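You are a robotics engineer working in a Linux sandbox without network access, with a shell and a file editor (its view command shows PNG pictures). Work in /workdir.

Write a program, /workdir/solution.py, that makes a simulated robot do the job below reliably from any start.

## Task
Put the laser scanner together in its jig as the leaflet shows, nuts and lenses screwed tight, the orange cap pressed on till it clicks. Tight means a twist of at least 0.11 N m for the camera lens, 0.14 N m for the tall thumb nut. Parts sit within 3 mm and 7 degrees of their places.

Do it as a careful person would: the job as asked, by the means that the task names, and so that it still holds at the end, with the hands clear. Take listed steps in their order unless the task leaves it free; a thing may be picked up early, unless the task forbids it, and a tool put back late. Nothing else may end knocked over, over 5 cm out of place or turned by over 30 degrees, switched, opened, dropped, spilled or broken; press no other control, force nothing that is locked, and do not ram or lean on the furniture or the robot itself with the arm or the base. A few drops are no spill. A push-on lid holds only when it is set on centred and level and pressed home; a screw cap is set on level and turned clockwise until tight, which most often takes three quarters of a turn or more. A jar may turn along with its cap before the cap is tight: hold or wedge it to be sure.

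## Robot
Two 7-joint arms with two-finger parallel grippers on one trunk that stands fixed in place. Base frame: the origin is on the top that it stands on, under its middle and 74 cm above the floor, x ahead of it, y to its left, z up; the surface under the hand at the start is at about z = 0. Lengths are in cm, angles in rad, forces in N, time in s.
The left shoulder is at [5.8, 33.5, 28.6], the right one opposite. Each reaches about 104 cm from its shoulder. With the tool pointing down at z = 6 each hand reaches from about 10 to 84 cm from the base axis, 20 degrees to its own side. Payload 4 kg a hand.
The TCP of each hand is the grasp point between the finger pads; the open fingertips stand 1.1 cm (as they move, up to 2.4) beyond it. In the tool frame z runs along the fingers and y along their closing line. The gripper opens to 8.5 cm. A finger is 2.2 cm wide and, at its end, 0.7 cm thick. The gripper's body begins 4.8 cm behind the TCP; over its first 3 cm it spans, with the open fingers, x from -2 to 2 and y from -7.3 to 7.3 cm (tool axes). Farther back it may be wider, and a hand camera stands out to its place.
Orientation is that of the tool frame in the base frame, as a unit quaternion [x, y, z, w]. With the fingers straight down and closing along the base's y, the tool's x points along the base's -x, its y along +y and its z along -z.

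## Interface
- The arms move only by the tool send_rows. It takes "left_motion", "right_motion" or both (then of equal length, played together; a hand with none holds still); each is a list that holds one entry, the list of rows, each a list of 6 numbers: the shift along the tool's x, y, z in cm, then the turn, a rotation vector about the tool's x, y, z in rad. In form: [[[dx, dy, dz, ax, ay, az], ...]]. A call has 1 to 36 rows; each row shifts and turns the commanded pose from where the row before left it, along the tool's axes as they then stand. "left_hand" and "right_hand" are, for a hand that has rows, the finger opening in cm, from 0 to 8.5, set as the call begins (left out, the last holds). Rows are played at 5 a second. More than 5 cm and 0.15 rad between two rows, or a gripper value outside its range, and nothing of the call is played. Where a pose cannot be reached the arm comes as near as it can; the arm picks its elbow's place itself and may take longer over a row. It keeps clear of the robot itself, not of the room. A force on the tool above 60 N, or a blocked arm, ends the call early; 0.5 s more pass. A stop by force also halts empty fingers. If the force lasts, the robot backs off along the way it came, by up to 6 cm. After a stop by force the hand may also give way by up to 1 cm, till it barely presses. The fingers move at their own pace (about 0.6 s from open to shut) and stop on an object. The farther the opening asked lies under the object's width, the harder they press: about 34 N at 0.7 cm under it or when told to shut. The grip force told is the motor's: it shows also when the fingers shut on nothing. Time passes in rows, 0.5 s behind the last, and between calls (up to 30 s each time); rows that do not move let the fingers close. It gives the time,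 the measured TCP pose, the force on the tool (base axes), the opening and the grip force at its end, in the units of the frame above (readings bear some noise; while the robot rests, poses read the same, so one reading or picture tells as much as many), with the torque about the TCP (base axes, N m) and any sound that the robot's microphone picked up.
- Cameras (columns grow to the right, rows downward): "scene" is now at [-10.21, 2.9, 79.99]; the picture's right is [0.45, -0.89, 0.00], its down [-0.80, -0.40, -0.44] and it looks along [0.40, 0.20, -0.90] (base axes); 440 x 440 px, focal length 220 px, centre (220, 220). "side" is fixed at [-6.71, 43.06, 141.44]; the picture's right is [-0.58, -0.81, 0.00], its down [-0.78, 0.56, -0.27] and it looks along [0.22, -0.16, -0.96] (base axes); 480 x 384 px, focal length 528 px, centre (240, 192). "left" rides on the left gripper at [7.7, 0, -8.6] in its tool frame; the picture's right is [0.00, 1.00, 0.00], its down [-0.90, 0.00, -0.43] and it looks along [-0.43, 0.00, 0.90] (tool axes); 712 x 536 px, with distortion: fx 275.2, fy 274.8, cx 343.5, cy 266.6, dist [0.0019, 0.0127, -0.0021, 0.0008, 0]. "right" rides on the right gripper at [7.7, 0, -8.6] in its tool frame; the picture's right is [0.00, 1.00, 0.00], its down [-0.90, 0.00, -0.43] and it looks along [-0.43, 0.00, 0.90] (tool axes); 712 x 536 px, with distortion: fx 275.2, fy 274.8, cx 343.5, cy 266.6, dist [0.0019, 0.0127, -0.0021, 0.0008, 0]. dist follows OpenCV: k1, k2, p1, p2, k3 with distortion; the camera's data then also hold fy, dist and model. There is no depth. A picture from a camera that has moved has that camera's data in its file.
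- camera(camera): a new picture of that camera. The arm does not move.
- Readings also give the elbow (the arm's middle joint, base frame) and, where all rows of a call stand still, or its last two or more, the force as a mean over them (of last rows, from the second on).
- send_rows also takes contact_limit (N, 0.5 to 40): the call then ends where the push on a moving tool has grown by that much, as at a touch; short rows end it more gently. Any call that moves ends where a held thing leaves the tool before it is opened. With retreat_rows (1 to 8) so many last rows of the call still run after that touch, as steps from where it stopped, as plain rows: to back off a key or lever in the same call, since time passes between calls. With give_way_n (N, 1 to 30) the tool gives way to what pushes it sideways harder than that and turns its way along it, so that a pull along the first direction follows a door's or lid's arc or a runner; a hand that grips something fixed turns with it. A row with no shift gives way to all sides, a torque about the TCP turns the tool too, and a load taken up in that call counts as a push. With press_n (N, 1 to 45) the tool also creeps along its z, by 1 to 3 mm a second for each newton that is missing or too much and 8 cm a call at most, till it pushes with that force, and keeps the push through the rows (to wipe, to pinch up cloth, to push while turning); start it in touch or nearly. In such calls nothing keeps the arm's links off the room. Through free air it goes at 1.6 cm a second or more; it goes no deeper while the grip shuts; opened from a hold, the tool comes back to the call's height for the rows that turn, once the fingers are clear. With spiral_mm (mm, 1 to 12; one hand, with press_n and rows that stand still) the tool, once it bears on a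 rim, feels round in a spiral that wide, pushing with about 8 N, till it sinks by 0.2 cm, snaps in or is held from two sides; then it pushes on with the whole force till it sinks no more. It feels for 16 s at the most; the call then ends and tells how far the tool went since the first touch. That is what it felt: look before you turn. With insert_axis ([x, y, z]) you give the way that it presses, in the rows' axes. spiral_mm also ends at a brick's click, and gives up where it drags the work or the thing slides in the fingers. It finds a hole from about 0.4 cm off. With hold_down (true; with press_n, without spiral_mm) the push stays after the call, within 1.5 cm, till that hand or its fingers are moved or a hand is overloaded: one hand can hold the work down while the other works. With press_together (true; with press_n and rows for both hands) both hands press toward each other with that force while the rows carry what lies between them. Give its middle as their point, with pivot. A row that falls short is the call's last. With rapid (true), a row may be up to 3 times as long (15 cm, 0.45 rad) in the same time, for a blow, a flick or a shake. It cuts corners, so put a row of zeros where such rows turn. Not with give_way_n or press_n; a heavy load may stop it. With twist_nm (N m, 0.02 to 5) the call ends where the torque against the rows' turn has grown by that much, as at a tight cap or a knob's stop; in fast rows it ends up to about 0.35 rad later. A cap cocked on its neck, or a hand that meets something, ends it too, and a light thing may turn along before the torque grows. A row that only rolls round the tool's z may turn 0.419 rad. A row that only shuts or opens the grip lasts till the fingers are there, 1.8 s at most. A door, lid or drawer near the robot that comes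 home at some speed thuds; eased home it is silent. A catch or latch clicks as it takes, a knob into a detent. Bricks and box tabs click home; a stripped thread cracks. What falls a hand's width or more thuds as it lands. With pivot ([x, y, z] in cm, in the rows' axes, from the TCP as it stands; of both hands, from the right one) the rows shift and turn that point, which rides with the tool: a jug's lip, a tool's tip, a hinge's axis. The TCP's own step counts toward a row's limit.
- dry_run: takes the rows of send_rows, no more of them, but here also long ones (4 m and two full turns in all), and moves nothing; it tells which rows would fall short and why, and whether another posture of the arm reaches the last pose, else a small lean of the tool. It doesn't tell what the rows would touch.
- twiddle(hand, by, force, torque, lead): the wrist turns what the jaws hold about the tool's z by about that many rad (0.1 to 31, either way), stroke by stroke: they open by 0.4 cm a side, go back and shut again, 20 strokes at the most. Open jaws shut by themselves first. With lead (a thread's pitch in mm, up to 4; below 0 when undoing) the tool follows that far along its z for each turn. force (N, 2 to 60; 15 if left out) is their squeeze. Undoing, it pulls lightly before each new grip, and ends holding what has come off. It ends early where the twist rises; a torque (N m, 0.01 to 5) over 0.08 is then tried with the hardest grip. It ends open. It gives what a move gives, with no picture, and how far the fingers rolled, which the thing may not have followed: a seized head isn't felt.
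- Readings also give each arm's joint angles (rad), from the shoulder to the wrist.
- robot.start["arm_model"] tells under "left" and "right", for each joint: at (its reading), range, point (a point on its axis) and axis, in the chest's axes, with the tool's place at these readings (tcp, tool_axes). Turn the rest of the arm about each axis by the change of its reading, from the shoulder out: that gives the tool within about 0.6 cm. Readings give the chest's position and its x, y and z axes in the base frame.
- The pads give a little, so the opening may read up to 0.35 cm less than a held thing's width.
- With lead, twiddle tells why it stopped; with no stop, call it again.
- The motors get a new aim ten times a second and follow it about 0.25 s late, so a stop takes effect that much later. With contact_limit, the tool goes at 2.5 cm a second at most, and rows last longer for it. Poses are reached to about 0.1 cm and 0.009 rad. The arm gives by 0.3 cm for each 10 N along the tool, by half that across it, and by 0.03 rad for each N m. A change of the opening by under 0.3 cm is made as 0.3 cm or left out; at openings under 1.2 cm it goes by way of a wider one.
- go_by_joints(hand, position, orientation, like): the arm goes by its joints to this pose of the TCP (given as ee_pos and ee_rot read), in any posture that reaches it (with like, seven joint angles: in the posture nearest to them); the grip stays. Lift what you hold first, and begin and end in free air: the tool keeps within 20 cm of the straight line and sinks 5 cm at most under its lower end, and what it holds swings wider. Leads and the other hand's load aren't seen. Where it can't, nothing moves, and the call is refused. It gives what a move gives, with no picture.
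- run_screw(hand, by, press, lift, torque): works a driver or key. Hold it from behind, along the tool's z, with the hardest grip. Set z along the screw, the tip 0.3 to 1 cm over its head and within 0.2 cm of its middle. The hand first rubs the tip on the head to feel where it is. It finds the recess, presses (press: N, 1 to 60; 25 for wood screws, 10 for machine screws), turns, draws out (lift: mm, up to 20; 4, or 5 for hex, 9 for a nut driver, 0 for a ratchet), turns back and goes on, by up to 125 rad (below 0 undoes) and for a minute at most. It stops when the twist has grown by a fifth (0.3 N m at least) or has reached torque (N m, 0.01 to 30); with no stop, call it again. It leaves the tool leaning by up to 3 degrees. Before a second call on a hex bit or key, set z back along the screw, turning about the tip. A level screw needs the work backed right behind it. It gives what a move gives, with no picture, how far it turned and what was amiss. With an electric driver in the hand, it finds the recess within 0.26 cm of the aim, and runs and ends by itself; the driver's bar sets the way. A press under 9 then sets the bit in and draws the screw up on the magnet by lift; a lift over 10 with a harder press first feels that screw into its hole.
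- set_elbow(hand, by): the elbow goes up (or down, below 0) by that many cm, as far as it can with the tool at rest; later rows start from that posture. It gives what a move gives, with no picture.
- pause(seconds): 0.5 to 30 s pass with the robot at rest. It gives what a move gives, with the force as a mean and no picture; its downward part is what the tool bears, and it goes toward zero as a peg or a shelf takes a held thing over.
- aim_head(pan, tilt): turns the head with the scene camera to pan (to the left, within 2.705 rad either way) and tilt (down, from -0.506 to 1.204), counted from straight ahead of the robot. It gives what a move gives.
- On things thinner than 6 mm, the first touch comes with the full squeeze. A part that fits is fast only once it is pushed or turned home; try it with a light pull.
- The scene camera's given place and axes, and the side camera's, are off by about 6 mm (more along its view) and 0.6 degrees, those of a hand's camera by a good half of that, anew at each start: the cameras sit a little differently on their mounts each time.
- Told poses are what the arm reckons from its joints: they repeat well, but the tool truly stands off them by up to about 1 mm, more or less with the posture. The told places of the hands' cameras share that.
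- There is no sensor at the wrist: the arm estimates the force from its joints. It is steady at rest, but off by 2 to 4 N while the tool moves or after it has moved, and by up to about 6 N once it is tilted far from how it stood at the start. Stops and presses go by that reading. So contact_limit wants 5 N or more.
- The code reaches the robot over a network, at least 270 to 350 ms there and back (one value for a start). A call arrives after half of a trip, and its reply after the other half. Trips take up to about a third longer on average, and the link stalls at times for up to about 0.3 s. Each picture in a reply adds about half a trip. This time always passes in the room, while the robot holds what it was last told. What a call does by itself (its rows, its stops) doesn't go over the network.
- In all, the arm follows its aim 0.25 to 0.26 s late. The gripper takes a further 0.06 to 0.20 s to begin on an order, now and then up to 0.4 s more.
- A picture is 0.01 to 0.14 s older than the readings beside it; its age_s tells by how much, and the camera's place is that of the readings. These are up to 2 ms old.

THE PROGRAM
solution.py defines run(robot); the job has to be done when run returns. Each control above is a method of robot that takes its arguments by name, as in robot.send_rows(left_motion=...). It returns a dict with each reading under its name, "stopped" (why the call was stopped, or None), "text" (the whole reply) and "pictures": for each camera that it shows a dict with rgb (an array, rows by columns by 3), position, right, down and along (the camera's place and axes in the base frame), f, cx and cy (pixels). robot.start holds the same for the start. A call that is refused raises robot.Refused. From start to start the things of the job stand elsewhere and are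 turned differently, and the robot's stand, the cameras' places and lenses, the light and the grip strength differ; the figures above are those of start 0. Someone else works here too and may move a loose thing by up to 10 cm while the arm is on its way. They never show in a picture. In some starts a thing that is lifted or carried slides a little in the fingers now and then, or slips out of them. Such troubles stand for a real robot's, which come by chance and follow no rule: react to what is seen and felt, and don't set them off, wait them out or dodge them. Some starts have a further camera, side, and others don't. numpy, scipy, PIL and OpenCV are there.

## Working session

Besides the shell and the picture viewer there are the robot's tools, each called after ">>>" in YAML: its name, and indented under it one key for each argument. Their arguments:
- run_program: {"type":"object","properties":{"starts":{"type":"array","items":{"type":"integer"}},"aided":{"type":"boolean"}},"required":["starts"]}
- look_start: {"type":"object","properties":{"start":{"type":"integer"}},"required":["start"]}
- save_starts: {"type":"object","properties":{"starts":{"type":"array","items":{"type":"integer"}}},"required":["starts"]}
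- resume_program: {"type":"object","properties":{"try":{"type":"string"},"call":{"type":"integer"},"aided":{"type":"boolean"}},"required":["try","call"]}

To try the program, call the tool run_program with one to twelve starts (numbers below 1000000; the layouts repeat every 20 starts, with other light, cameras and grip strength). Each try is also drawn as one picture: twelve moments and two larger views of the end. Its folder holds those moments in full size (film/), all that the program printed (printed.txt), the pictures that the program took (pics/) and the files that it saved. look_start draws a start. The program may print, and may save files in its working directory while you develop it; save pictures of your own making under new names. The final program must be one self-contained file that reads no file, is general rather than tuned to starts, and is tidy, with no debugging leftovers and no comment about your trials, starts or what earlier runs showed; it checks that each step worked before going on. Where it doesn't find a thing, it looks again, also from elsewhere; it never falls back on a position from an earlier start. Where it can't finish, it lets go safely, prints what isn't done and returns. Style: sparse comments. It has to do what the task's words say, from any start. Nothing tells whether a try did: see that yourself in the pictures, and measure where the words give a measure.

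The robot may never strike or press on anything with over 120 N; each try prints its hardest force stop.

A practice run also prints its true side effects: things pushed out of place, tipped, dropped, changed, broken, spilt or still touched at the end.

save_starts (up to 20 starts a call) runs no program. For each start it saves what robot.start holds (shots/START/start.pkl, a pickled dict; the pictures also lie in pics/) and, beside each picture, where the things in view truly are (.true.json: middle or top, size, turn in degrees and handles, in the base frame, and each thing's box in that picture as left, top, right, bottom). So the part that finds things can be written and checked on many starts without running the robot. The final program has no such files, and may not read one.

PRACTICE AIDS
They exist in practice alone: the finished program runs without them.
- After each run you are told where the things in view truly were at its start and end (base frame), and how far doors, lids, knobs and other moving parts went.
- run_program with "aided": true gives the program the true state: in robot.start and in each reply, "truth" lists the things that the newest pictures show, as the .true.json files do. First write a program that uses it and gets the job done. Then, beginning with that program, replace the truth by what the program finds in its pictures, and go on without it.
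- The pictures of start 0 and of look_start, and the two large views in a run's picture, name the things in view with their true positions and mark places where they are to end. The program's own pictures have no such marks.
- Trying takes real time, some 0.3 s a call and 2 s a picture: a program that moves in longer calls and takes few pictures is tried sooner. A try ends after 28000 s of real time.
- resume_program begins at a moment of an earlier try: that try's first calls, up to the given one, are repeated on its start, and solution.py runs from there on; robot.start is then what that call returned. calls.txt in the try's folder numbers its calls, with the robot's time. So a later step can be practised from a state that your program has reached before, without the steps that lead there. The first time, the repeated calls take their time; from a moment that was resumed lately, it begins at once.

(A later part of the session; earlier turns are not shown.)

>>> run_program:
  starts: [0,1,3,4,5,7,9,11,17,18]
  aided: true

```text
start 0: the program ran to its end; ended at 900 s after 392 calls; force stops 0; side effects: none; picture: runs/014_start0/film.png
truly, at the start (base frame, cm): assembly jig middle [33.2, 23.1, 1.2], turned -22.0 degrees; back shell middle [43.0, 59.4, 4.1], turned -81.0 degrees; flat battery middle [25.1, 64.9, 2.1], turned 103.0 degrees; circuit card middle [25.6, 50.8, 2.1], turned -81.0 degrees; front cover middle [33.6, 57.7, 1.9], turned -81.0 degrees; laser module middle [30.7, 12.5, 0.9], turned -2.0 degrees; camera module middle [47.2, 9.3, 2.9], turned -153.0 degrees; lamp ring middle [50.0, -9.9, 1.1], turned -108.0 degrees; camera module middle [31.9, -17.4, 1.5], turned -66.0 degrees; lamp ring middle [24.6, -15.0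, 1.0], turned -168.0 degrees; camera lens middle [25.0, 9.1, 2.5], turned -143.0 degrees; tall thumb nut middle [17.7, -3.9, 1.2], turned -13.0 degrees; camera lens middle [40.0, 9.2, 2.5], turned 2.0 degrees; tall thumb nut middle [41.6, -1.2, 2.0], turned -176.0 degrees; laser window cap middle [32.6, -8.3, 1.5], turned -23.0 degrees; optics parts board middle [36.4, -2.0, 1.0], turned -90.0 degrees
truly, at the end (base frame, cm): assembly jig middle [33.2, 23.1, 1.2], turned -22.0 degrees; back shell middle [32.5, 23.4, 4.0], turned -22.0 degrees; flat battery middle [32.5, 21.4, 3.2], turned -22.0 degrees; circuit card middle [33.9, 24.8, 3.2], turned 158.0 degrees; front cover middle [33.6, 57.7, 1.9], turned -81.0 degrees; laser module middle [33.2, 23.1, 4.0], turned 7.0 degrees; camera module middle [39.9, 20.5, 4.0], turned -112.0 degrees; lamp ring middle [50.0, -9.9, 1.1], turned -108.0 degrees; camera module middle [26.5, 25.8, 4.0], turned -112.0 degrees; lamp ring middle [24.6, -15.0, 1.0], turned -168.0 degrees; camera lens middle [25.0, 9.1, 2.5], turned -143.0 degrees; tall thumb nut middle [17.7, -3.9, 1.2], turned -13.0 degrees; camera lens middle [40.0, 9.2, 2.5], turned 3.0 degrees; tall thumb nut middle [41.6, -1.2, 2.0], turned -176.0 degrees; laser window cap middle [32.6, -8.3, 1.5], turned -23.0 degrees; casing parts board middle [34.6, 57.9, 0.8], turned -81.0 degrees
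Not done: camera, cover, nut, nut, ring, ring, cap, lens, lens; DEV CAP DEV none to be found.

start 1: the program ran to its end; ended at 636 s after 300 calls; force stops 0; side effects: hd camera1 is still touched; picture: runs/014_start1/film.png
truly, at the start (base frame, cm): assembly jig middle [24.9, 24.4, 1.2], turned 6.0 degrees; back shell middle [36.0, 58.1, 4.0], turned -98.0 degrees; circuit card middle [16.4, 48.5, 2.1], turned -90.0 degrees; front cover middle [25.4, 54.0, 1.9], turned -90.0 degrees; laser module middle [28.2, 3.2, 2.9], turned -75.0 degrees; camera module middle [38.1, 6.4, 2.9], turned 161.0 degrees; lamp ring middle [13.8, 10.6, 1.0], turned 11.0 degrees; camera module middle [37.4, -15.6, 2.5], turned -115.0 degrees; lamp ring middle [29.9, -14.9, 1.0], turned -23.0 degrees; camera lens middle [19.7, 9.8, 2.5], turned -111.0 degrees; tall thumb nut middle [22.0, 2.8, 2.0], turned -79.0 degrees; camera lens middle [14.5, -1.1, 2.5], turned -135.0 degrees; tall thumb nut middle [20.0, -9.0, 2.0], turned 162.0 degrees; laser window cap middle [28.8, -4.1, 1.5], turned 125.0 degrees; optics parts board middle [26.4, -2.0, 1.0], turned -90.0 degrees; laser scanner leaflet middle [52.6, 25.8, 13.3], turned -89.0 degrees
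truly, at the end (base frame, cm): assembly jig middle [24.9, 24.4, 1.2], turned 6.0 degrees; back shell middle [24.2, 24.4, 4.0], turned 6.0 degrees; flat battery middle [25.1, 22.6, 3.2], turned 6.0 degrees; circuit card middle [24.7, 26.3, 3.2], turned -174.0 degrees; front cover middle [25.4, 54.0, 1.9], turned -90.0 degrees; laser module middle [24.9, 24.5, 4.0], turned -90.0 degrees; camera module middle [32.1, 25.2, 4.0], turned 96.0 degrees; lamp ring middle [13.8, 10.6, 1.0], turned 11.0 degrees; camera module middle [13.9, 68.0, 21.3], turned 86.0 degrees; lamp ring middle [29.9, -14.9, 1.0], turned -23.0 degrees; camera lens middle [19.7, 9.8, 2.5], turned -111.0 degrees; tall thumb nut middle [22.0, 2.8, 2.0], turned -79.0 degrees; camera lens middle [14.5, -1.1, 2.5], turned -135.0 degrees; tall thumb nut middle [20.0, -9.0, 2.0], turned 162.0 degrees; laser window cap middle [28.8, -4.1, 1.5], turned 125.0 degrees; casing parts board middle [26.4, 54.0, 0.8], turned -90.0 degrees
Not done: camera, camera, cover, nut, nut, ring, ring, cap, lens, lens; the left arm fell short: .

start 3: the program ran to its end; ended at 687 s after 291 calls; force stops 0; side effects: none; picture: runs/014_start3/film.png
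truly, at the start (base frame, cm): assembly jig middle [29.9, 6.3, 1.2], turned -75.0 degrees; back shell middle [43.7, 41.6, 3.9], turned -102.0 degrees; flat battery middle [26.2, 46.6, 2.1], turned -99.0 degrees; circuit card middle [24.4, 35.3, 2.1], turned -99.0 degrees; front cover middle [31.7, 44.3, 1.9], turned 78.0 degrees; laser module middle [35.7, -28.3, 2.9], turned -79.0 degrees; camera module middle [47.7, -18.6, 2.9], turned 94.0 degrees; lamp ring middle [34.2, -17.0, 1.3], turned -107.0 degrees; camera module middle [50.8, -33.5, 2.5], turned -114.0 degrees; lamp ring middle [37.3, -34.5, 1.1], turned 92.0 degrees; camera lens middle [34.6, -23.1, 2.5], turned -174.0 degrees; tall thumb nut middle [40.7, -15.5, 2.0], turned 65.0 degrees; camera lens middle [21.1, -37.3, 1.4], turned 144.0 degrees; tall thumb nut middle [48.1, -25.0, 2.0], turned -138.0 degrees; laser window cap middle [25.8, -23.4, 1.5], turned 14.0 degrees; laser scanner leaflet middle [63.0, 1.6, 13.3], turned -90.0 degrees
truly, at the end (base frame, cm): assembly jig middle [29.9, 6.3, 1.2], turned -75.0 degrees; back shell middle [29.8, 7.0, 4.0], turned -75.0 degrees; flat battery middle [28.2, 5.8, 3.2], turned 105.0 degrees; circuit card middle [31.7, 6.8, 3.2], turned -75.0 degrees; front cover middle [31.7, 44.3, 1.9], turned 78.0 degrees; laser module middle [30.0, 6.3, 4.0], turned -51.0 degrees; camera module middle [31.8, -0.7, 4.0], turned -165.0 degrees; lamp ring middle [34.2, -17.0, 1.3], turned -107.0 degrees; camera module middle [28.1, 13.3, 4.0], turned 15.0 degrees; lamp ring middle [37.3, -34.5, 1.1], turned 92.0 degrees; camera lens middle [34.6, -23.1, 2.5], turned -174.0 degrees; tall thumb nut middle [40.7, -15.5, 2.0], turned 65.0 degrees; camera lens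 middle [21.1, -37.3, 1.4], turned 144.0 degrees; tall thumb nut middle [48.1, -25.0, 2.0], turned -138.0 degrees; laser window cap middle [25.8, -23.4, 1.5], turned 14.0 degrees; casing parts board middle [35.1, 39.1, 0.8], turned -99.0 degrees
Not done: camera, cover, nut, nut, ring, ring, cap, lens, lens; DEV CAP DEV none to be found.

start 4: the program ran to its end; ended at 1883 s after 630 calls; force stops 0; side effects: none; picture: runs/014_start4/film.png
truly, at the start (base frame, cm): assembly jig middle [30.9, 21.0, 1.2], turned -90.0 degrees; back shell middle [40.3, 56.3, 4.0], turned -104.0 degrees; flat battery middle [21.5, 60.6, 2.1], turned -98.0 degrees; circuit card middle [20.0, 49.2, 2.1], turned -98.0 degrees; front cover middle [27.1, 58.5, 1.9], turned 79.0 degrees; laser module middle [23.2, -10.6, 2.9], turned 42.0 degrees; camera module middle [37.4, 4.2, 2.9], turned -15.0 degrees; lamp ring middle [33.4, -19.7, 1.1], turned -91.0 degrees; camera module middle [46.0, -17.8, 2.4], turned 93.0 degrees; lamp ring middle [17.4, -5.3, 1.0], turned -175.0 degrees; camera lens middle [32.7, -10.8, 2.5], turned 133.0 degrees; tall thumb nut middle [23.2, 5.9, 1.2], turned -10.0 degrees; camera lens middle [28.0, -22.6, 1.4], turned -2.0 degrees; tall thumb nut middle [38.4, -15.8, 2.0], turned 62.0 degrees; laser window cap middle [45.9, -9.6, 1.0], turned -81.0 degrees; casing parts board middle [30.6, 53.3, 0.8], turned -98.0 degrees
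truly, at the end (base frame, cm): assembly jig middle [30.9, 21.0, 1.2], turned -90.0 degrees; back shell middle [30.9, 21.7, 4.0], turned -90.0 degrees; flat battery middle [29.1, 20.9, 3.2], turned 90.0 degrees; circuit card middle [32.8, 20.9, 3.2], turned 90.0 degrees; front cover middle [30.9, 20.9, 4.0], turned -90.0 degrees; laser module middle [30.9, 21.0, 4.0], turned 28.0 degrees; camera module middle [30.9, 13.8, 4.0], turned -89.0 degrees; lamp ring middle [30.9, 28.1, 5.6], turned -45.0 degrees; camera module middle [30.9, 28.2, 4.0], turned -179.0 degrees; lamp ring middle [30.9, 13.7, 5.6], turned 114.0 degrees; camera lens middle [30.9, 13.8, 7.1], turned -177.0 degrees; tall thumb nut middle [30.9, 17.9, 6.2], turned 52.0 degrees; camera lens middle [30.9, 28.2, 7.1], turned 65.0 degrees; tall thumb nut middle [30.9, 24.1, 6.2], turned 78.0 degrees; laser window cap middle [30.9, 21.0, 5.9], turned 143.0 degrees; casing parts board middle [30.7, 53.3, 0.8], turned -98.0 degrees

start 5: the program crashed; ended at 334 s after 122 calls; force stops 0; side effects: none; picture: runs/014_start5/film.png
truly, at the start (base frame, cm): assembly jig middle [35.5, 22.2, 1.2], turned -105.0 degrees; back shell middle [39.3, 52.3, 3.9], turned 98.0 degrees; flat battery middle [24.1, 59.8, 2.1], turned -71.0 degrees; circuit card middle [21.4, 43.5, 2.1], turned -90.0 degrees; front cover middle [30.4, 49.0, 1.9], turned -90.0 degrees; laser module middle [38.0, -18.8, 2.9], turned 32.0 degrees; camera module middle [27.7, -13.1, 2.9], turned 109.0 degrees; lamp ring middle [33.4, 0.5, 1.3], turned -90.0 degrees; camera module middle [45.4, -9.7, 2.6], turned 120.0 degrees; lamp ring middle [18.0, 0.2, 1.1], turned 29.0 degrees; camera lens middle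 [39.8, -0.8, 2.5], turned 30.0 degrees; tall thumb nut middle [21.2, -10.5, 2.0], turned 171.0 degrees; camera lens middle [45.5, -23.5, 1.4], turned -159.0 degrees; tall thumb nut middle [33.2, -17.8, 2.0], turned 47.0 degrees; laser window cap middle [27.9, 0.6, 1.5], turned -69.0 degrees; laser scanner leaflet middle [56.7, 17.1, 13.3], turned -90.0 degrees
truly, at the end (base frame, cm): assembly jig middle [35.5, 22.2, 1.2], turned -105.0 degrees; back shell middle [35.2, 23.1, 4.5], turned -108.0 degrees; flat battery middle [24.1, 59.8, 2.1], turned -71.0 degrees; front cover middle [30.4, 49.0, 1.9], turned -90.0 degrees; laser module middle [38.0, -18.8, 2.9], turned 32.0 degrees; camera module middle [27.7, -13.1, 2.9], turned 109.0 degrees; lamp ring middle [33.4, 0.5, 1.3], turned -90.0 degrees; camera module middle [45.4, -9.7, 2.6], turned 120.0 degrees; lamp ring middle [18.0, 0.2, 1.1], turned 29.0 degrees; camera lens middle [39.8, -0.8, 2.5], turned 30.0 degrees; tall thumb nut middle [21.2, -10.5, 2.0], turned 171.0 degrees; camera lens middle [45.5, -23.5, 1.4], turned -159.0 degrees; tall thumb nut middle [33.2, -17.8, 2.0], turned 47.0 degrees; laser window cap middle [27.9, 0.6, 1.5], turned -69.0 degrees; casing parts board middle [31.4, 49.0, 0.8], turned -90.0 degrees; laser scanner leaflet middle [56.7, 17.1, 13.3], turned -90.0 degrees
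Not done: shell, card, battery, laser, camera, camera, cover, nut, nut, ring, ring, cap, lens, lens; the shell slipped out.
Traceback (most recent call last):
  File "solution.py", line 1842, in run
    try: _run(_Proxy(robot))
         ~~~~^^^^^^^^^^^^^^^
  File "solution.py", line 1709, in run
    job.park(arm)
    ~~~~~~~~^^^^^
  File "solution.py", line 1374, in park
    self.fly(arm, arm.parking)
    ~~~~~~~~^^^^^^^^^^^^^^^^^^
  File "solution.py", line 1369, in fly
    arm.swing(q, tool)
    ~~~~~~~~~^^^^^^^^^
  File "solution.py", line 1010, in swing
    self.call("go_by_joints", target, hand=self.side, position=target[:3, 3].tolist(), orientation=quaternion.tolist(),
    ~~~~~~~~~^^^^^^^^^^^^^^^^^^^^^^^^^^^^^^^^^^^^^^^^^^^^^^^^^^^^^^^^^^^^^^^^^^^^^^^^^^^^^^^^^^^^^^^^^^^^^^^^^^^^^^^^^^
  File "solution.py", line 984, in call
    raise Slip(f"the {self.held.kind.name} slipped out")
<run_path>.Slip: the shell slipped out

start 7: the program ran to its end; ended at 1310 s after 367 calls; force stops 0; side effects: hd nut1 is still touched; picture: runs/014_start7/film.png
truly, at the start (base frame, cm): assembly jig middle [23.4, 17.3, 1.2], turned -166.0 degrees; back shell middle [35.2, 59.8, 3.7], turned -70.0 degrees; flat battery middle [12.3, 59.3, 1.8], turned 32.0 degrees; circuit card middle [16.4, 43.5, 2.1], turned -90.0 degrees; front cover middle [23.7, 55.8, 1.9], turned 91.0 degrees; laser module middle [27.8, 1.3, 2.9], turned -8.0 degrees; camera module middle [14.9, -5.3, 2.9], turned -80.0 degrees; lamp ring middle [34.6, -1.2, 1.3], turned -114.0 degrees; camera module middle [41.0, -17.8, 2.5], turned 80.0 degrees; lamp ring middle [21.7, -19.3, 1.1], turned 44.0 degrees; camera lens middle [14.4, 3.9, 2.5], turned 154.0 degrees; tall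 thumb nut middle [31.1, 6.0, 1.2], turned -159.0 degrees; camera lens middle [22.5, -12.2, 2.5], turned 21.0 degrees; tall thumb nut middle [28.0, -5.4, 2.0], turned -129.0 degrees; laser window cap middle [14.4, -15.3, 1.5], turned -91.0 degrees; laser scanner leaflet middle [52.7, 24.2, 13.3], turned -92.0 degrees
truly, at the end (base frame, cm): assembly jig middle [23.4, 17.3, 1.2], turned -166.0 degrees; back shell middle [24.1, 17.5, 4.0], turned -167.0 degrees; flat battery middle [22.9, 19.1, 3.2], turned 13.0 degrees; circuit card middle [23.8, 15.5, 3.2], turned -166.0 degrees; front cover middle [23.3, 17.3, 4.0], turned 13.0 degrees; laser module middle [23.3, 17.3, 4.0], turned -45.0 degrees; camera module middle [30.4, 19.0, 4.0], turned -167.0 degrees; lamp ring middle [34.6, -1.2, 1.3], turned -114.0 degrees; camera module middle [16.3, 15.7, 4.0], turned 103.0 degrees; lamp ring middle [21.7, -19.3, 1.1], turned 44.0 degrees; camera lens middle [14.4, 3.9, 2.5], turned 154.0 degrees; tall thumb nut middle [20.4, 16.6, 6.2], turned 171.0 degrees; camera lens middle [22.5, -12.2, 2.5], turned 21.0 degrees; tall thumb nut middle [14.0, -67.9, 19.3], turned 109.0 degrees; laser window cap middle [14.4, -15.3, 1.5], turned -91.0 degrees; casing parts board middle [26.4, 49.0, 0.8], turned -90.0 degrees
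Not done: nut, nut, ring, ring, cap, lens, lens; the right arm fell short: .

start 9: the program ran to its end; ended at 544 s after 252 calls; force stops 0; side effects: hd camera1 is still touched; picture: runs/014_start9/film.png
truly, at the start (base frame, cm): assembly jig middle [32.7, 24.6, 1.2], turned -173.0 degrees; back shell middle [42.1, 59.9, 4.1], turned -81.0 degrees; flat battery middle [26.6, 65.8, 2.1], turned 43.0 degrees; circuit card middle [24.7, 51.4, 2.1], turned -81.0 degrees; front cover middle [34.7, 52.7, 1.9], turned -83.0 degrees; laser module middle [32.6, 3.9, 2.9], turned -132.0 degrees; camera module middle [27.2, 8.5, 2.9], turned 99.0 degrees; lamp ring middle [39.4, 8.7, 1.3], turned 26.0 degrees; camera module middle [47.9, -10.4, 2.9], turned 151.0 degrees; lamp ring middle [35.5, -9.4, 1.3], turned -123.0 degrees; camera lens middle [28.7, -18.4, 1.4], turned 8.0 degrees; tall thumb nut middle [44.8, -3.9, 2.0], turned -63.0 degrees; camera lens middle [34.0, -1.4, 2.5], turned -53.0 degrees; tall thumb nut middle [41.8, -18.2, 1.2], turned -68.0 degrees; laser window cap middle [46.0, 4.0, 1.5], turned 53.0 degrees; optics parts board middle [36.4, -2.0, 1.0], turned -90.0 degrees
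truly, at the end (base frame, cm): assembly jig middle [32.7, 24.6, 1.2], turned -173.0 degrees; back shell middle [33.4, 24.7, 4.0], turned -173.0 degrees; flat battery middle [32.5, 26.5, 3.2], turned 7.0 degrees; circuit card middle [33.0, 22.8, 3.2], turned -173.0 degrees; front cover middle [34.7, 52.7, 1.9], turned -83.0 degrees; laser module middle [32.8, 24.6, 4.0], turned -120.0 degrees; camera module middle [25.6, 23.8, 4.0], turned 97.0 degrees; lamp ring middle [39.4, 8.7, 1.3], turned 26.0 degrees; camera module middle [14.0, -68.0, 20.5], turned 4.0 degrees; lamp ring middle [35.5, -9.4, 1.3], turned -123.0 degrees; camera lens middle [28.7, -18.4, 1.4], turned 8.0 degrees; tall thumb nut middle [44.8, -4.0, 2.0], turned -63.0 degrees; camera lens middle [34.0, -1.4, 2.5], turned -53.0 degrees; tall thumb nut middle [41.8, -18.2, 1.2], turned -68.0 degrees; laser window cap middle [46.0, 4.0, 1.5], turned 53.0 degrees; casing parts board middle [33.7, 58.4, 0.8], turned -81.0 degrees
Not done: camera, camera, cover, nut, nut, ring, ring, cap, lens, lens; the right arm fell short: .

start 11: the program crashed; ended at 1592 s after 584 calls; force stops 0; side effects: hd window is still touched; picture: runs/014_start11/film.png
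truly, at the start (base frame, cm): assembly jig middle [27.8, 4.0, 1.2], turned -10.0 degrees; back shell middle [41.3, 32.9, 3.9], turned 94.0 degrees; flat battery middle [18.5, 40.6, 2.1], turned -153.0 degrees; circuit card middle [20.7, 23.9, 2.1], turned -89.0 degrees; front cover middle [26.6, 26.9, 1.9], turned 96.0 degrees; laser module middle [24.6, -12.8, 0.9], turned -175.0 degrees; camera module middle [43.1, -14.0, 2.6], turned -49.0 degrees; lamp ring middle [42.5, -39.0, 1.2], turned -113.0 degrees; camera module middle [34.2, -34.5, 2.9], turned 135.0 degrees; lamp ring middle [41.1, -21.8, 1.3], turned 75.0 degrees; camera lens middle [20.1, -24.3, 2.5], turned -101.0 degrees; tall thumb nut middle [39.9, -32.5, 2.0], turned 170.0 degrees; camera lens middle [28.1, -22.2, 2.5], turned -108.0 degrees; tall thumb nut middle [28.5, -31.6, 2.0], turned 121.0 degrees; laser window cap middle [28.4, -41.9, 0.7], turned 18.0 degrees; laser scanner leaflet middle [57.6, 1.7, 13.3], turned -89.0 degrees
truly, at the end (base frame, cm): assembly jig middle [27.8, 4.0, 1.2], turned -10.0 degrees; back shell middle [23.8, -6.8, 5.7], turned -52.0 degrees; flat battery middle [22.8, -8.4, 4.7], turned 128.0 degrees; circuit card middle [25.7, -6.2, 4.8], turned 128.0 degrees; front cover middle [24.2, -7.4, 5.6], turned -52.0 degrees; laser module middle [24.3, -7.4, 5.8], turned 139.0 degrees; camera module middle [28.7, -13.0, 4.9], turned -142.0 degrees; lamp ring middle [20.0, -1.9, 7.9], turned 55.0 degrees; camera module middle [19.9, -1.7, 6.3], turned 38.0 degrees; lamp ring middle [28.7, -13.2, 6.5], turned 67.0 degrees; camera lens middle [20.1, -24.3, 2.5], turned -101.0 degrees; tall thumb nut middle [26.3, -10.0, 7.5], turned -172.0 degrees; camera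 lens middle [28.1, -22.2, 2.5], turned -108.0 degrees; tall thumb nut middle [22.5, -5.1, 8.1], turned -9.0 degrees; laser window cap middle [24.4, -7.5, 7.7], turned -159.0 degrees; optics parts board middle [31.4, -27.0, 1.0], turned -90.0 degrees
Not done: cap, lens, lens; the left arm fell short: .
Traceback (most recent call last):
  File "solution.py", line 1842, in run
    try: _run(_Proxy(robot))
         ~~~~^^^^^^^^^^^^^^^
  File "solution.py", line 1709, in run
    job.park(arm)
    ~~~~~~~~^^^^^
  File "solution.py", line 1374, in park
    self.fly(arm, arm.parking)
    ~~~~~~~~^^^^^^^^^^^^^^^^^^
  File "solution.py", line 1367, in fly
    arm.move(nudge(above.tool, arm.error))
    ~~~~~~~~^^^^^^^^^^^^^^^^^^^^^^^^^^^^^^
  File "solution.py", line 1001, in move
    raise Setback(f"the {self.side} arm fell short: {self.stopped}")
<run_path>.Setback: the left arm fell short:

start 17: the program ran to its end; ended at 1174 s after 361 calls; force stops 0; side effects: hd nut1 is still touched; picture: runs/014_start17/film.png
truly, at the start (base frame, cm): assembly jig middle [27.2, 6.2, 1.2], turned -148.0 degrees; back shell middle [43.1, 33.5, 4.1], turned -91.0 degrees; flat battery middle [24.8, 39.8, 2.1], turned -91.0 degrees; circuit card middle [24.5, 28.3, 2.1], turned -91.0 degrees; front cover middle [33.6, 33.5, 1.9], turned -91.0 degrees; laser module middle [23.9, -27.3, 2.9], turned 151.0 degrees; camera module middle [35.8, -25.1, 2.9], turned 166.0 degrees; lamp ring middle [36.0, -12.7, 1.3], turned 159.0 degrees; camera module middle [32.4, -31.4, 2.9], turned -162.0 degrees; lamp ring middle [43.2, -30.8, 1.3], turned 50.0 degrees; camera lens middle [29.7, -11.9, 2.5], turned -88.0 degrees; tall thumb nut middle [25.6, -10.7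, 2.0], turned -178.0 degrees; camera lens middle [53.7, -21.7, 1.4], turned -91.0 degrees; tall thumb nut middle [46.0, -10.2, 2.0], turned 139.0 degrees; laser window cap middle [25.7, -19.1, 1.5], turned 122.0 degrees; optics parts board middle [36.4, -22.0, 1.0], turned -90.0 degrees
truly, at the end (base frame, cm): assembly jig middle [27.2, 6.2, 1.2], turned -148.0 degrees; back shell middle [27.8, 6.6, 4.0], turned -148.0 degrees; flat battery middle [26.3, 7.8, 3.2], turned -148.0 degrees; circuit card middle [28.3, 4.6, 3.2], turned -148.0 degrees; front cover middle [27.3, 6.2, 4.0], turned 32.0 degrees; laser module middle [27.3, 6.2, 4.0], turned -135.0 degrees; camera module middle [33.4, 10.0, 4.0], turned -58.0 degrees; lamp ring middle [36.0, -12.7, 1.3], turned 159.0 degrees; camera module middle [21.2, 2.3, 4.0], turned -58.0 degrees; lamp ring middle [43.2, -30.8, 1.3], turned 50.0 degrees; camera lens middle [29.7, -11.9, 2.5], turned -88.0 degrees; tall thumb nut middle [24.6, 4.5, 6.2], turned 84.0 degrees; camera lens middle [53.7, -21.7, 1.4], turned -91.0 degrees; tall thumb nut middle [13.9, 56.0, 19.4], turned -135.0 degrees; laser window cap middle [25.7, -19.1, 1.5], turned 122.0 degrees; casing parts board middle [34.6, 33.5, 0.8], turned -91.0 degrees
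Not done: nut, nut, ring, ring, cap, lens, lens; the left arm fell short: .

start 18: the program ran to its end; ended at 1488 s after 562 calls; force stops 0; side effects: none; picture: runs/014_start18/film.png
truly, at the start (base frame, cm): assembly jig middle [36.1, 9.0, 1.2], turned -5.0 degrees; back shell middle [43.3, 40.4, 4.1], turned -83.0 degrees; flat battery middle [24.2, 43.8, 2.1], turned -83.0 degrees; circuit card middle [25.8, 32.4, 2.1], turned -83.0 degrees; front cover middle [30.5, 44.1, 1.9], turned -85.0 degrees; laser module middle [26.4, -12.3, 2.9], turned -135.0 degrees; camera module middle [41.6, -30.3, 2.9], turned 13.0 degrees; lamp ring middle [37.5, -20.7, 1.3], turned -113.0 degrees; camera module middle [26.1, -24.9, 2.9], turned 167.0 degrees; lamp ring middle [34.5, -29.7, 1.3], turned -30.0 degrees; camera lens middle [24.4, -17.7, 2.5], turned 137.0 degrees; tall thumb nut middle [46.9, -29.1, 2.0], turned -88.0 degrees; camera lens middle [23.8, -31.3, 2.5], turned 113.0 degrees; tall thumb nut middle [43.3, -9.4, 1.2], turned -137.0 degrees; laser window cap middle [37.7, -10.7, 1.1], turned -1.0 degrees; laser scanner leaflet middle [63.3, 1.8, 13.3], turned -91.0 degrees
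truly, at the end (base frame, cm): assembly jig middle [36.1, 9.0, 1.2], turned -5.0 degrees; back shell middle [35.4, 9.1, 4.0], turned -5.0 degrees; flat battery middle [35.9, 7.2, 3.2], turned 175.0 degrees; circuit card middle [36.3, 10.9, 3.2], turned 175.0 degrees; front cover middle [36.1, 9.0, 4.0], turned 175.0 degrees; laser module middle [36.1, 9.1, 4.0], turned -85.0 degrees; camera module middle [28.9, 9.7, 4.0], turned -5.0 degrees; lamp ring middle [43.4, 8.4, 5.6], turned -100.0 degrees; camera module middle [43.3, 8.4, 4.0], turned -95.0 degrees; lamp ring middle [29.0, 9.7, 5.6], turned 30.0 degrees; camera lens middle [24.4, -17.7, 2.5], turned 137.0 degrees; tall thumb nut middle [39.2, 8.8, 6.2], turned -61.0 degrees; camera lens middle [23.8, -31.3, 2.5], turned 113.0 degrees; tall thumb nut middle [33.0, 9.3, 6.2], turned 132.0 degrees; laser window cap middle [36.1, 9.1, 5.9], turned -57.0 degrees; casing parts board middle [34.9, 39.1, 0.8], turned -83.0 degrees
Not done: cap, lens, lens; DEV CAP the right arm fell short: .
```

```bash
cd /workdir; for d in runs/014_*; do echo "== $d"; grep -E "!!!|END|REFUSED" $d/log.txt | cut -c1-170; done; cat runs/014_*/log.txt | grep -o "STOP [^|]*" | cut -c1-110 | sed 's/[0-9]\+/N/g; s/left\|right/X/' | sort | uniq -c | sort -rn | head -20;  cat runs/014_*/log.txt | grep -o "heard[^|]*" | sort | uniq -c
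```

```text
== runs/014_start0
[104 t273 c49]   !!! REVIEW WRONG card
[136 t332 c52]   !!! REVIEW WRONG battery
[204 t473 c58] !!! SETBACK Setback the right arm fell short:  @ ['assemble', 'attempt', 'let_go', 'move']
[297 t666 c83]   !!! REVIEW WRONG camera
[347 t775 c89] !!! SETBACK Setback the right arm fell short:  @ ['assemble', 'attempt', 'let_go', 'move']
[390 t882 c110] !!! SETBACK Setback DEV none to be found @ ['assemble', 'attempt', 'locate', '_survey']
[392 t900 c110] END placed 5 rss 338
== runs/014_start1
[108 t264 c47]   !!! REVIEW WRONG card
[146 t345 c51] !!! SETBACK Slip the battery slipped out @ ['assemble', 'attempt', 'insert', 'travel', 'fly', 'swing', 'call']
[257 t551 c62] !!! SETBACK Setback the right arm fell short:  @ ['assemble', 'attempt', 'let_go', 'move']
[272 t584 c65] !!! SETBACK Setback the camera is no longer there @ ['assemble', 'attempt', 'pick']
[297 t628 c70] !!! SETBACK Setback the left arm fell short:  @ ['assemble', 'attempt', 'insert', 'move']
[300 t636 c71] END placed 4 rss 340
== runs/014_start11
[107 t278 c49]   !!! REVIEW WRONG card
[144 t352 c52]   !!! REVIEW WRONG battery
[227 t506 c62]   !!! REVIEW WRONG camera
[258 t566 c66]   !!! REVIEW WRONG camera
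[288 t623 c71]   !!! REVIEW WRONG cover
[327 t866 c75]   !!! REVIEW WRONG nut
[372 t1137 c79]   !!! REVIEW WRONG nut
[450 t1287 c90] !!! SETBACK Setback the fingers missed the cap @ ['assemble', 'attempt', 'pick']
[526 t1442 c95] !!! SETBACK Setback the right arm fell short:  @ ['assemble', 'attempt', 'let_go', 'move']
[580 t1584 c101] !!! SETBACK Setback the left arm fell short:  @ ['assemble', 'attempt', 'insert', 'move']
[584 t1592 c101] END placed 11 rss 339
== runs/014_start17
[107 t267 c48]   !!! REVIEW WRONG card
[138 t320 c50]   !!! REVIEW WRONG battery
[202 t438 c58]   !!! REVIEW WRONG camera
[232 t492 c62]   !!! REVIEW WRONG camera
[262 t556 c66]   !!! REVIEW WRONG cover
[300 t1040 c69] !!! SETBACK Setback the nut doesn't draw tight @ ['assemble', 'attempt', 'screw']
[332 t1122 c71] !!! SETBACK Setback the left arm fell short:  @ ['assemble', 'attempt', 'insert', 'move']
[358 t1164 c74] !!! SETBACK Setback the left arm fell short:  @ ['assemble', 'attempt', 'insert', 'lower', 'move']
[361 t1173 c74] END placed 7 rss 357
== runs/014_start18
[106 t269 c49]   !!! REVIEW WRONG card
[142 t332 c52]   !!! REVIEW WRONG battery
[201 t428 c58]   !!! REVIEW WRONG camera
[213 t453 c61] !!! SETBACK Setback the camera is no longer there @ ['assemble', 'attempt', 'pick']
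[246 t506 c65]   !!! REVIEW WRONG camera
[279 t567 c69]   !!! REVIEW WRONG cover
[321 t825 c74]   !!! REVIEW WRONG nut
[381 t1138 c84]   !!! REVIEW WRONG nut
[468 t1292 c94] !!! SETBACK Setback the right arm fell short:  @ ['assemble', 'attempt', 'let_go', 'move']
[514 t1392 c100] !!! SETBACK Setback the left arm fell short:  @ ['assemble', 'attempt', 'click', 'lower', 'move']
[560 t1480 c104] !!! SETBACK Setback the right arm fell short:  @ ['assemble', 'attempt', 'let_go', 'move']
[562 t1488 c104] END placed 11 rss 338
== runs/014_start3
[107 t275 c48]   !!! REVIEW WRONG card
[140 t336 c51]   !!! REVIEW WRONG battery
[199 t444 c58]   !!! REVIEW WRONG camera
[226 t499 c61] !!! SETBACK Setback the right arm fell short:  @ ['assemble', 'attempt', 'let_go', 'move']
[289 t670 c95] !!! SETBACK Setback DEV none to be found @ ['assemble', 'attempt', 'locate', '_survey']
[291 t686 c95] END placed 5 rss 359
== runs/014_start4
[107 t257 c47]   !!! REVIEW WRONG card
[139 t314 c50]   !!! REVIEW WRONG battery
[268 t541 c67]   !!! REVIEW WRONG cover
[307 t782 c71]   !!! REVIEW WRONG nut
[353 t1157 c76]   !!! REVIEW WRONG nut
[367 t1189 c77] !!! SETBACK Setback the fingers missed the ring @ ['assemble', 'attempt', 'pick']
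[630 t1882 c108] END placed 14 rss 339
== runs/014_start5
[70 t217 c45] !!! SETBACK Setback the left arm fell short:  @ ['assemble', 'attempt', 'insert', 'move']
[93 t265 c50] !!! SETBACK Slip the shell slipped out @ ['assemble', 'attempt', 'pick', 'move', 'rows', 'call']
[120 t328 c53] !!! SETBACK Setback the left arm fell short:  @ ['assemble', 'attempt', 'insert', 'move']
[122 t334 c53] END placed 0 rss 339
== runs/014_start7
[107 t257 c51]   !!! REVIEW WRONG card
[208 t439 c61]   !!! REVIEW WRONG camera
[240 t496 c65]   !!! REVIEW WRONG camera
[275 t563 c69]   !!! REVIEW WRONG cover
[334 t1253 c72] !!! SETBACK Setback the nut doesn't draw tight @ ['assemble', 'attempt', 'screw']
[344 t1269 c73] !!! SETBACK Setback the nut is no longer there @ ['assemble', 'attempt', 'pick']
[363 t1298 c75] !!! SETBACK Setback the right arm fell short:  @ ['assemble', 'attempt', 'insert', 'lower', 'move']
[367 t1310 c76] END placed 7 rss 339
== runs/014_start9
[69 t207 c47] !!! SETBACK Setback the left arm fell short:  @ ['assemble', 'attempt', 'insert', 'move']
[140 t338 c54]   !!! REVIEW WRONG card
[172 t395 c57]   !!! REVIEW WRONG battery
[229 t496 c62] !!! SETBACK Setback the right arm fell short:  @ ['assemble', 'attempt', 'let_go', 'move']
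[247 t532 c65] !!! SETBACK Setback the right arm fell short:  @ ['assemble', 'attempt', 'insert', 'move']
[252 t544 c66] END placed 4 rss 359
     58 STOP stopped in row N (X hand): the force on the tool changed by as much as was asked; the commanded pose 
     39 STOP stopped in row N (X hand): the force on the tool changed by as much as was asked; the commanded pose n
     33 STOP the twist at the wrist rose to the torque asked for fingers rolled: N.N 
     26 STOP stopped in row N (X hand): the force on the tool changed by as much as was asked; the commanded pose
      4 STOP stopped in row N (X hand): it sank and bears again, or is held from two sides; the commanded pose is 
      2 STOP stopped in row N (X hand): the held thing left the tool; the commanded pose is now the measured one st
      2 STOP it turns too hard, or the strokes slip, at about N.N N m fingers rolled: N.N 
      1 STOP stopped in row N (X hand): it sank and bears again, or is held from two sides; the commanded pose is n
      1 STOP stopped (X hand): the held thing left the tool; the commanded pose is now the measured one stopped (le
      3 heard: snap
```

```bash
cd /workdir && ls && wc -l src/*.py dev_hook.py
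```

```text
__pycache__
all_truth.txt
base.py
build.py
cache
data.py
dev_bot.py
dev_e1.py
dev_e2.py
dev_e3.py
dev_hook.py
dev_survey.py
dims.py
ev.py
kin0.py
lib.py
mock.py
o1.txt
o2.txt
par.sh
pics
runs
shots
solution.py
src
start0
t1.py
t10.py
t11.py
t12.out
t12.py
t13.py
t14.py
t15.py
t16.py
t17.py
t18.py
t19.py
t2.py
t20.py
t21.py
t22.py
t3.py
t4.py
t5.py
t6.py
t7.py
t8.py
t9.py
v
vis.py
  120 src/a_geometry.py
   75 src/b_arm.py
  140 src/c_shapes.py
  154 src/d_parts.py
  374 src/e_vision.py
  167 src/f_room.py
  296 src/g_plan.py
  383 src/h_job.py
  136 dev_hook.py
 1845 total
```

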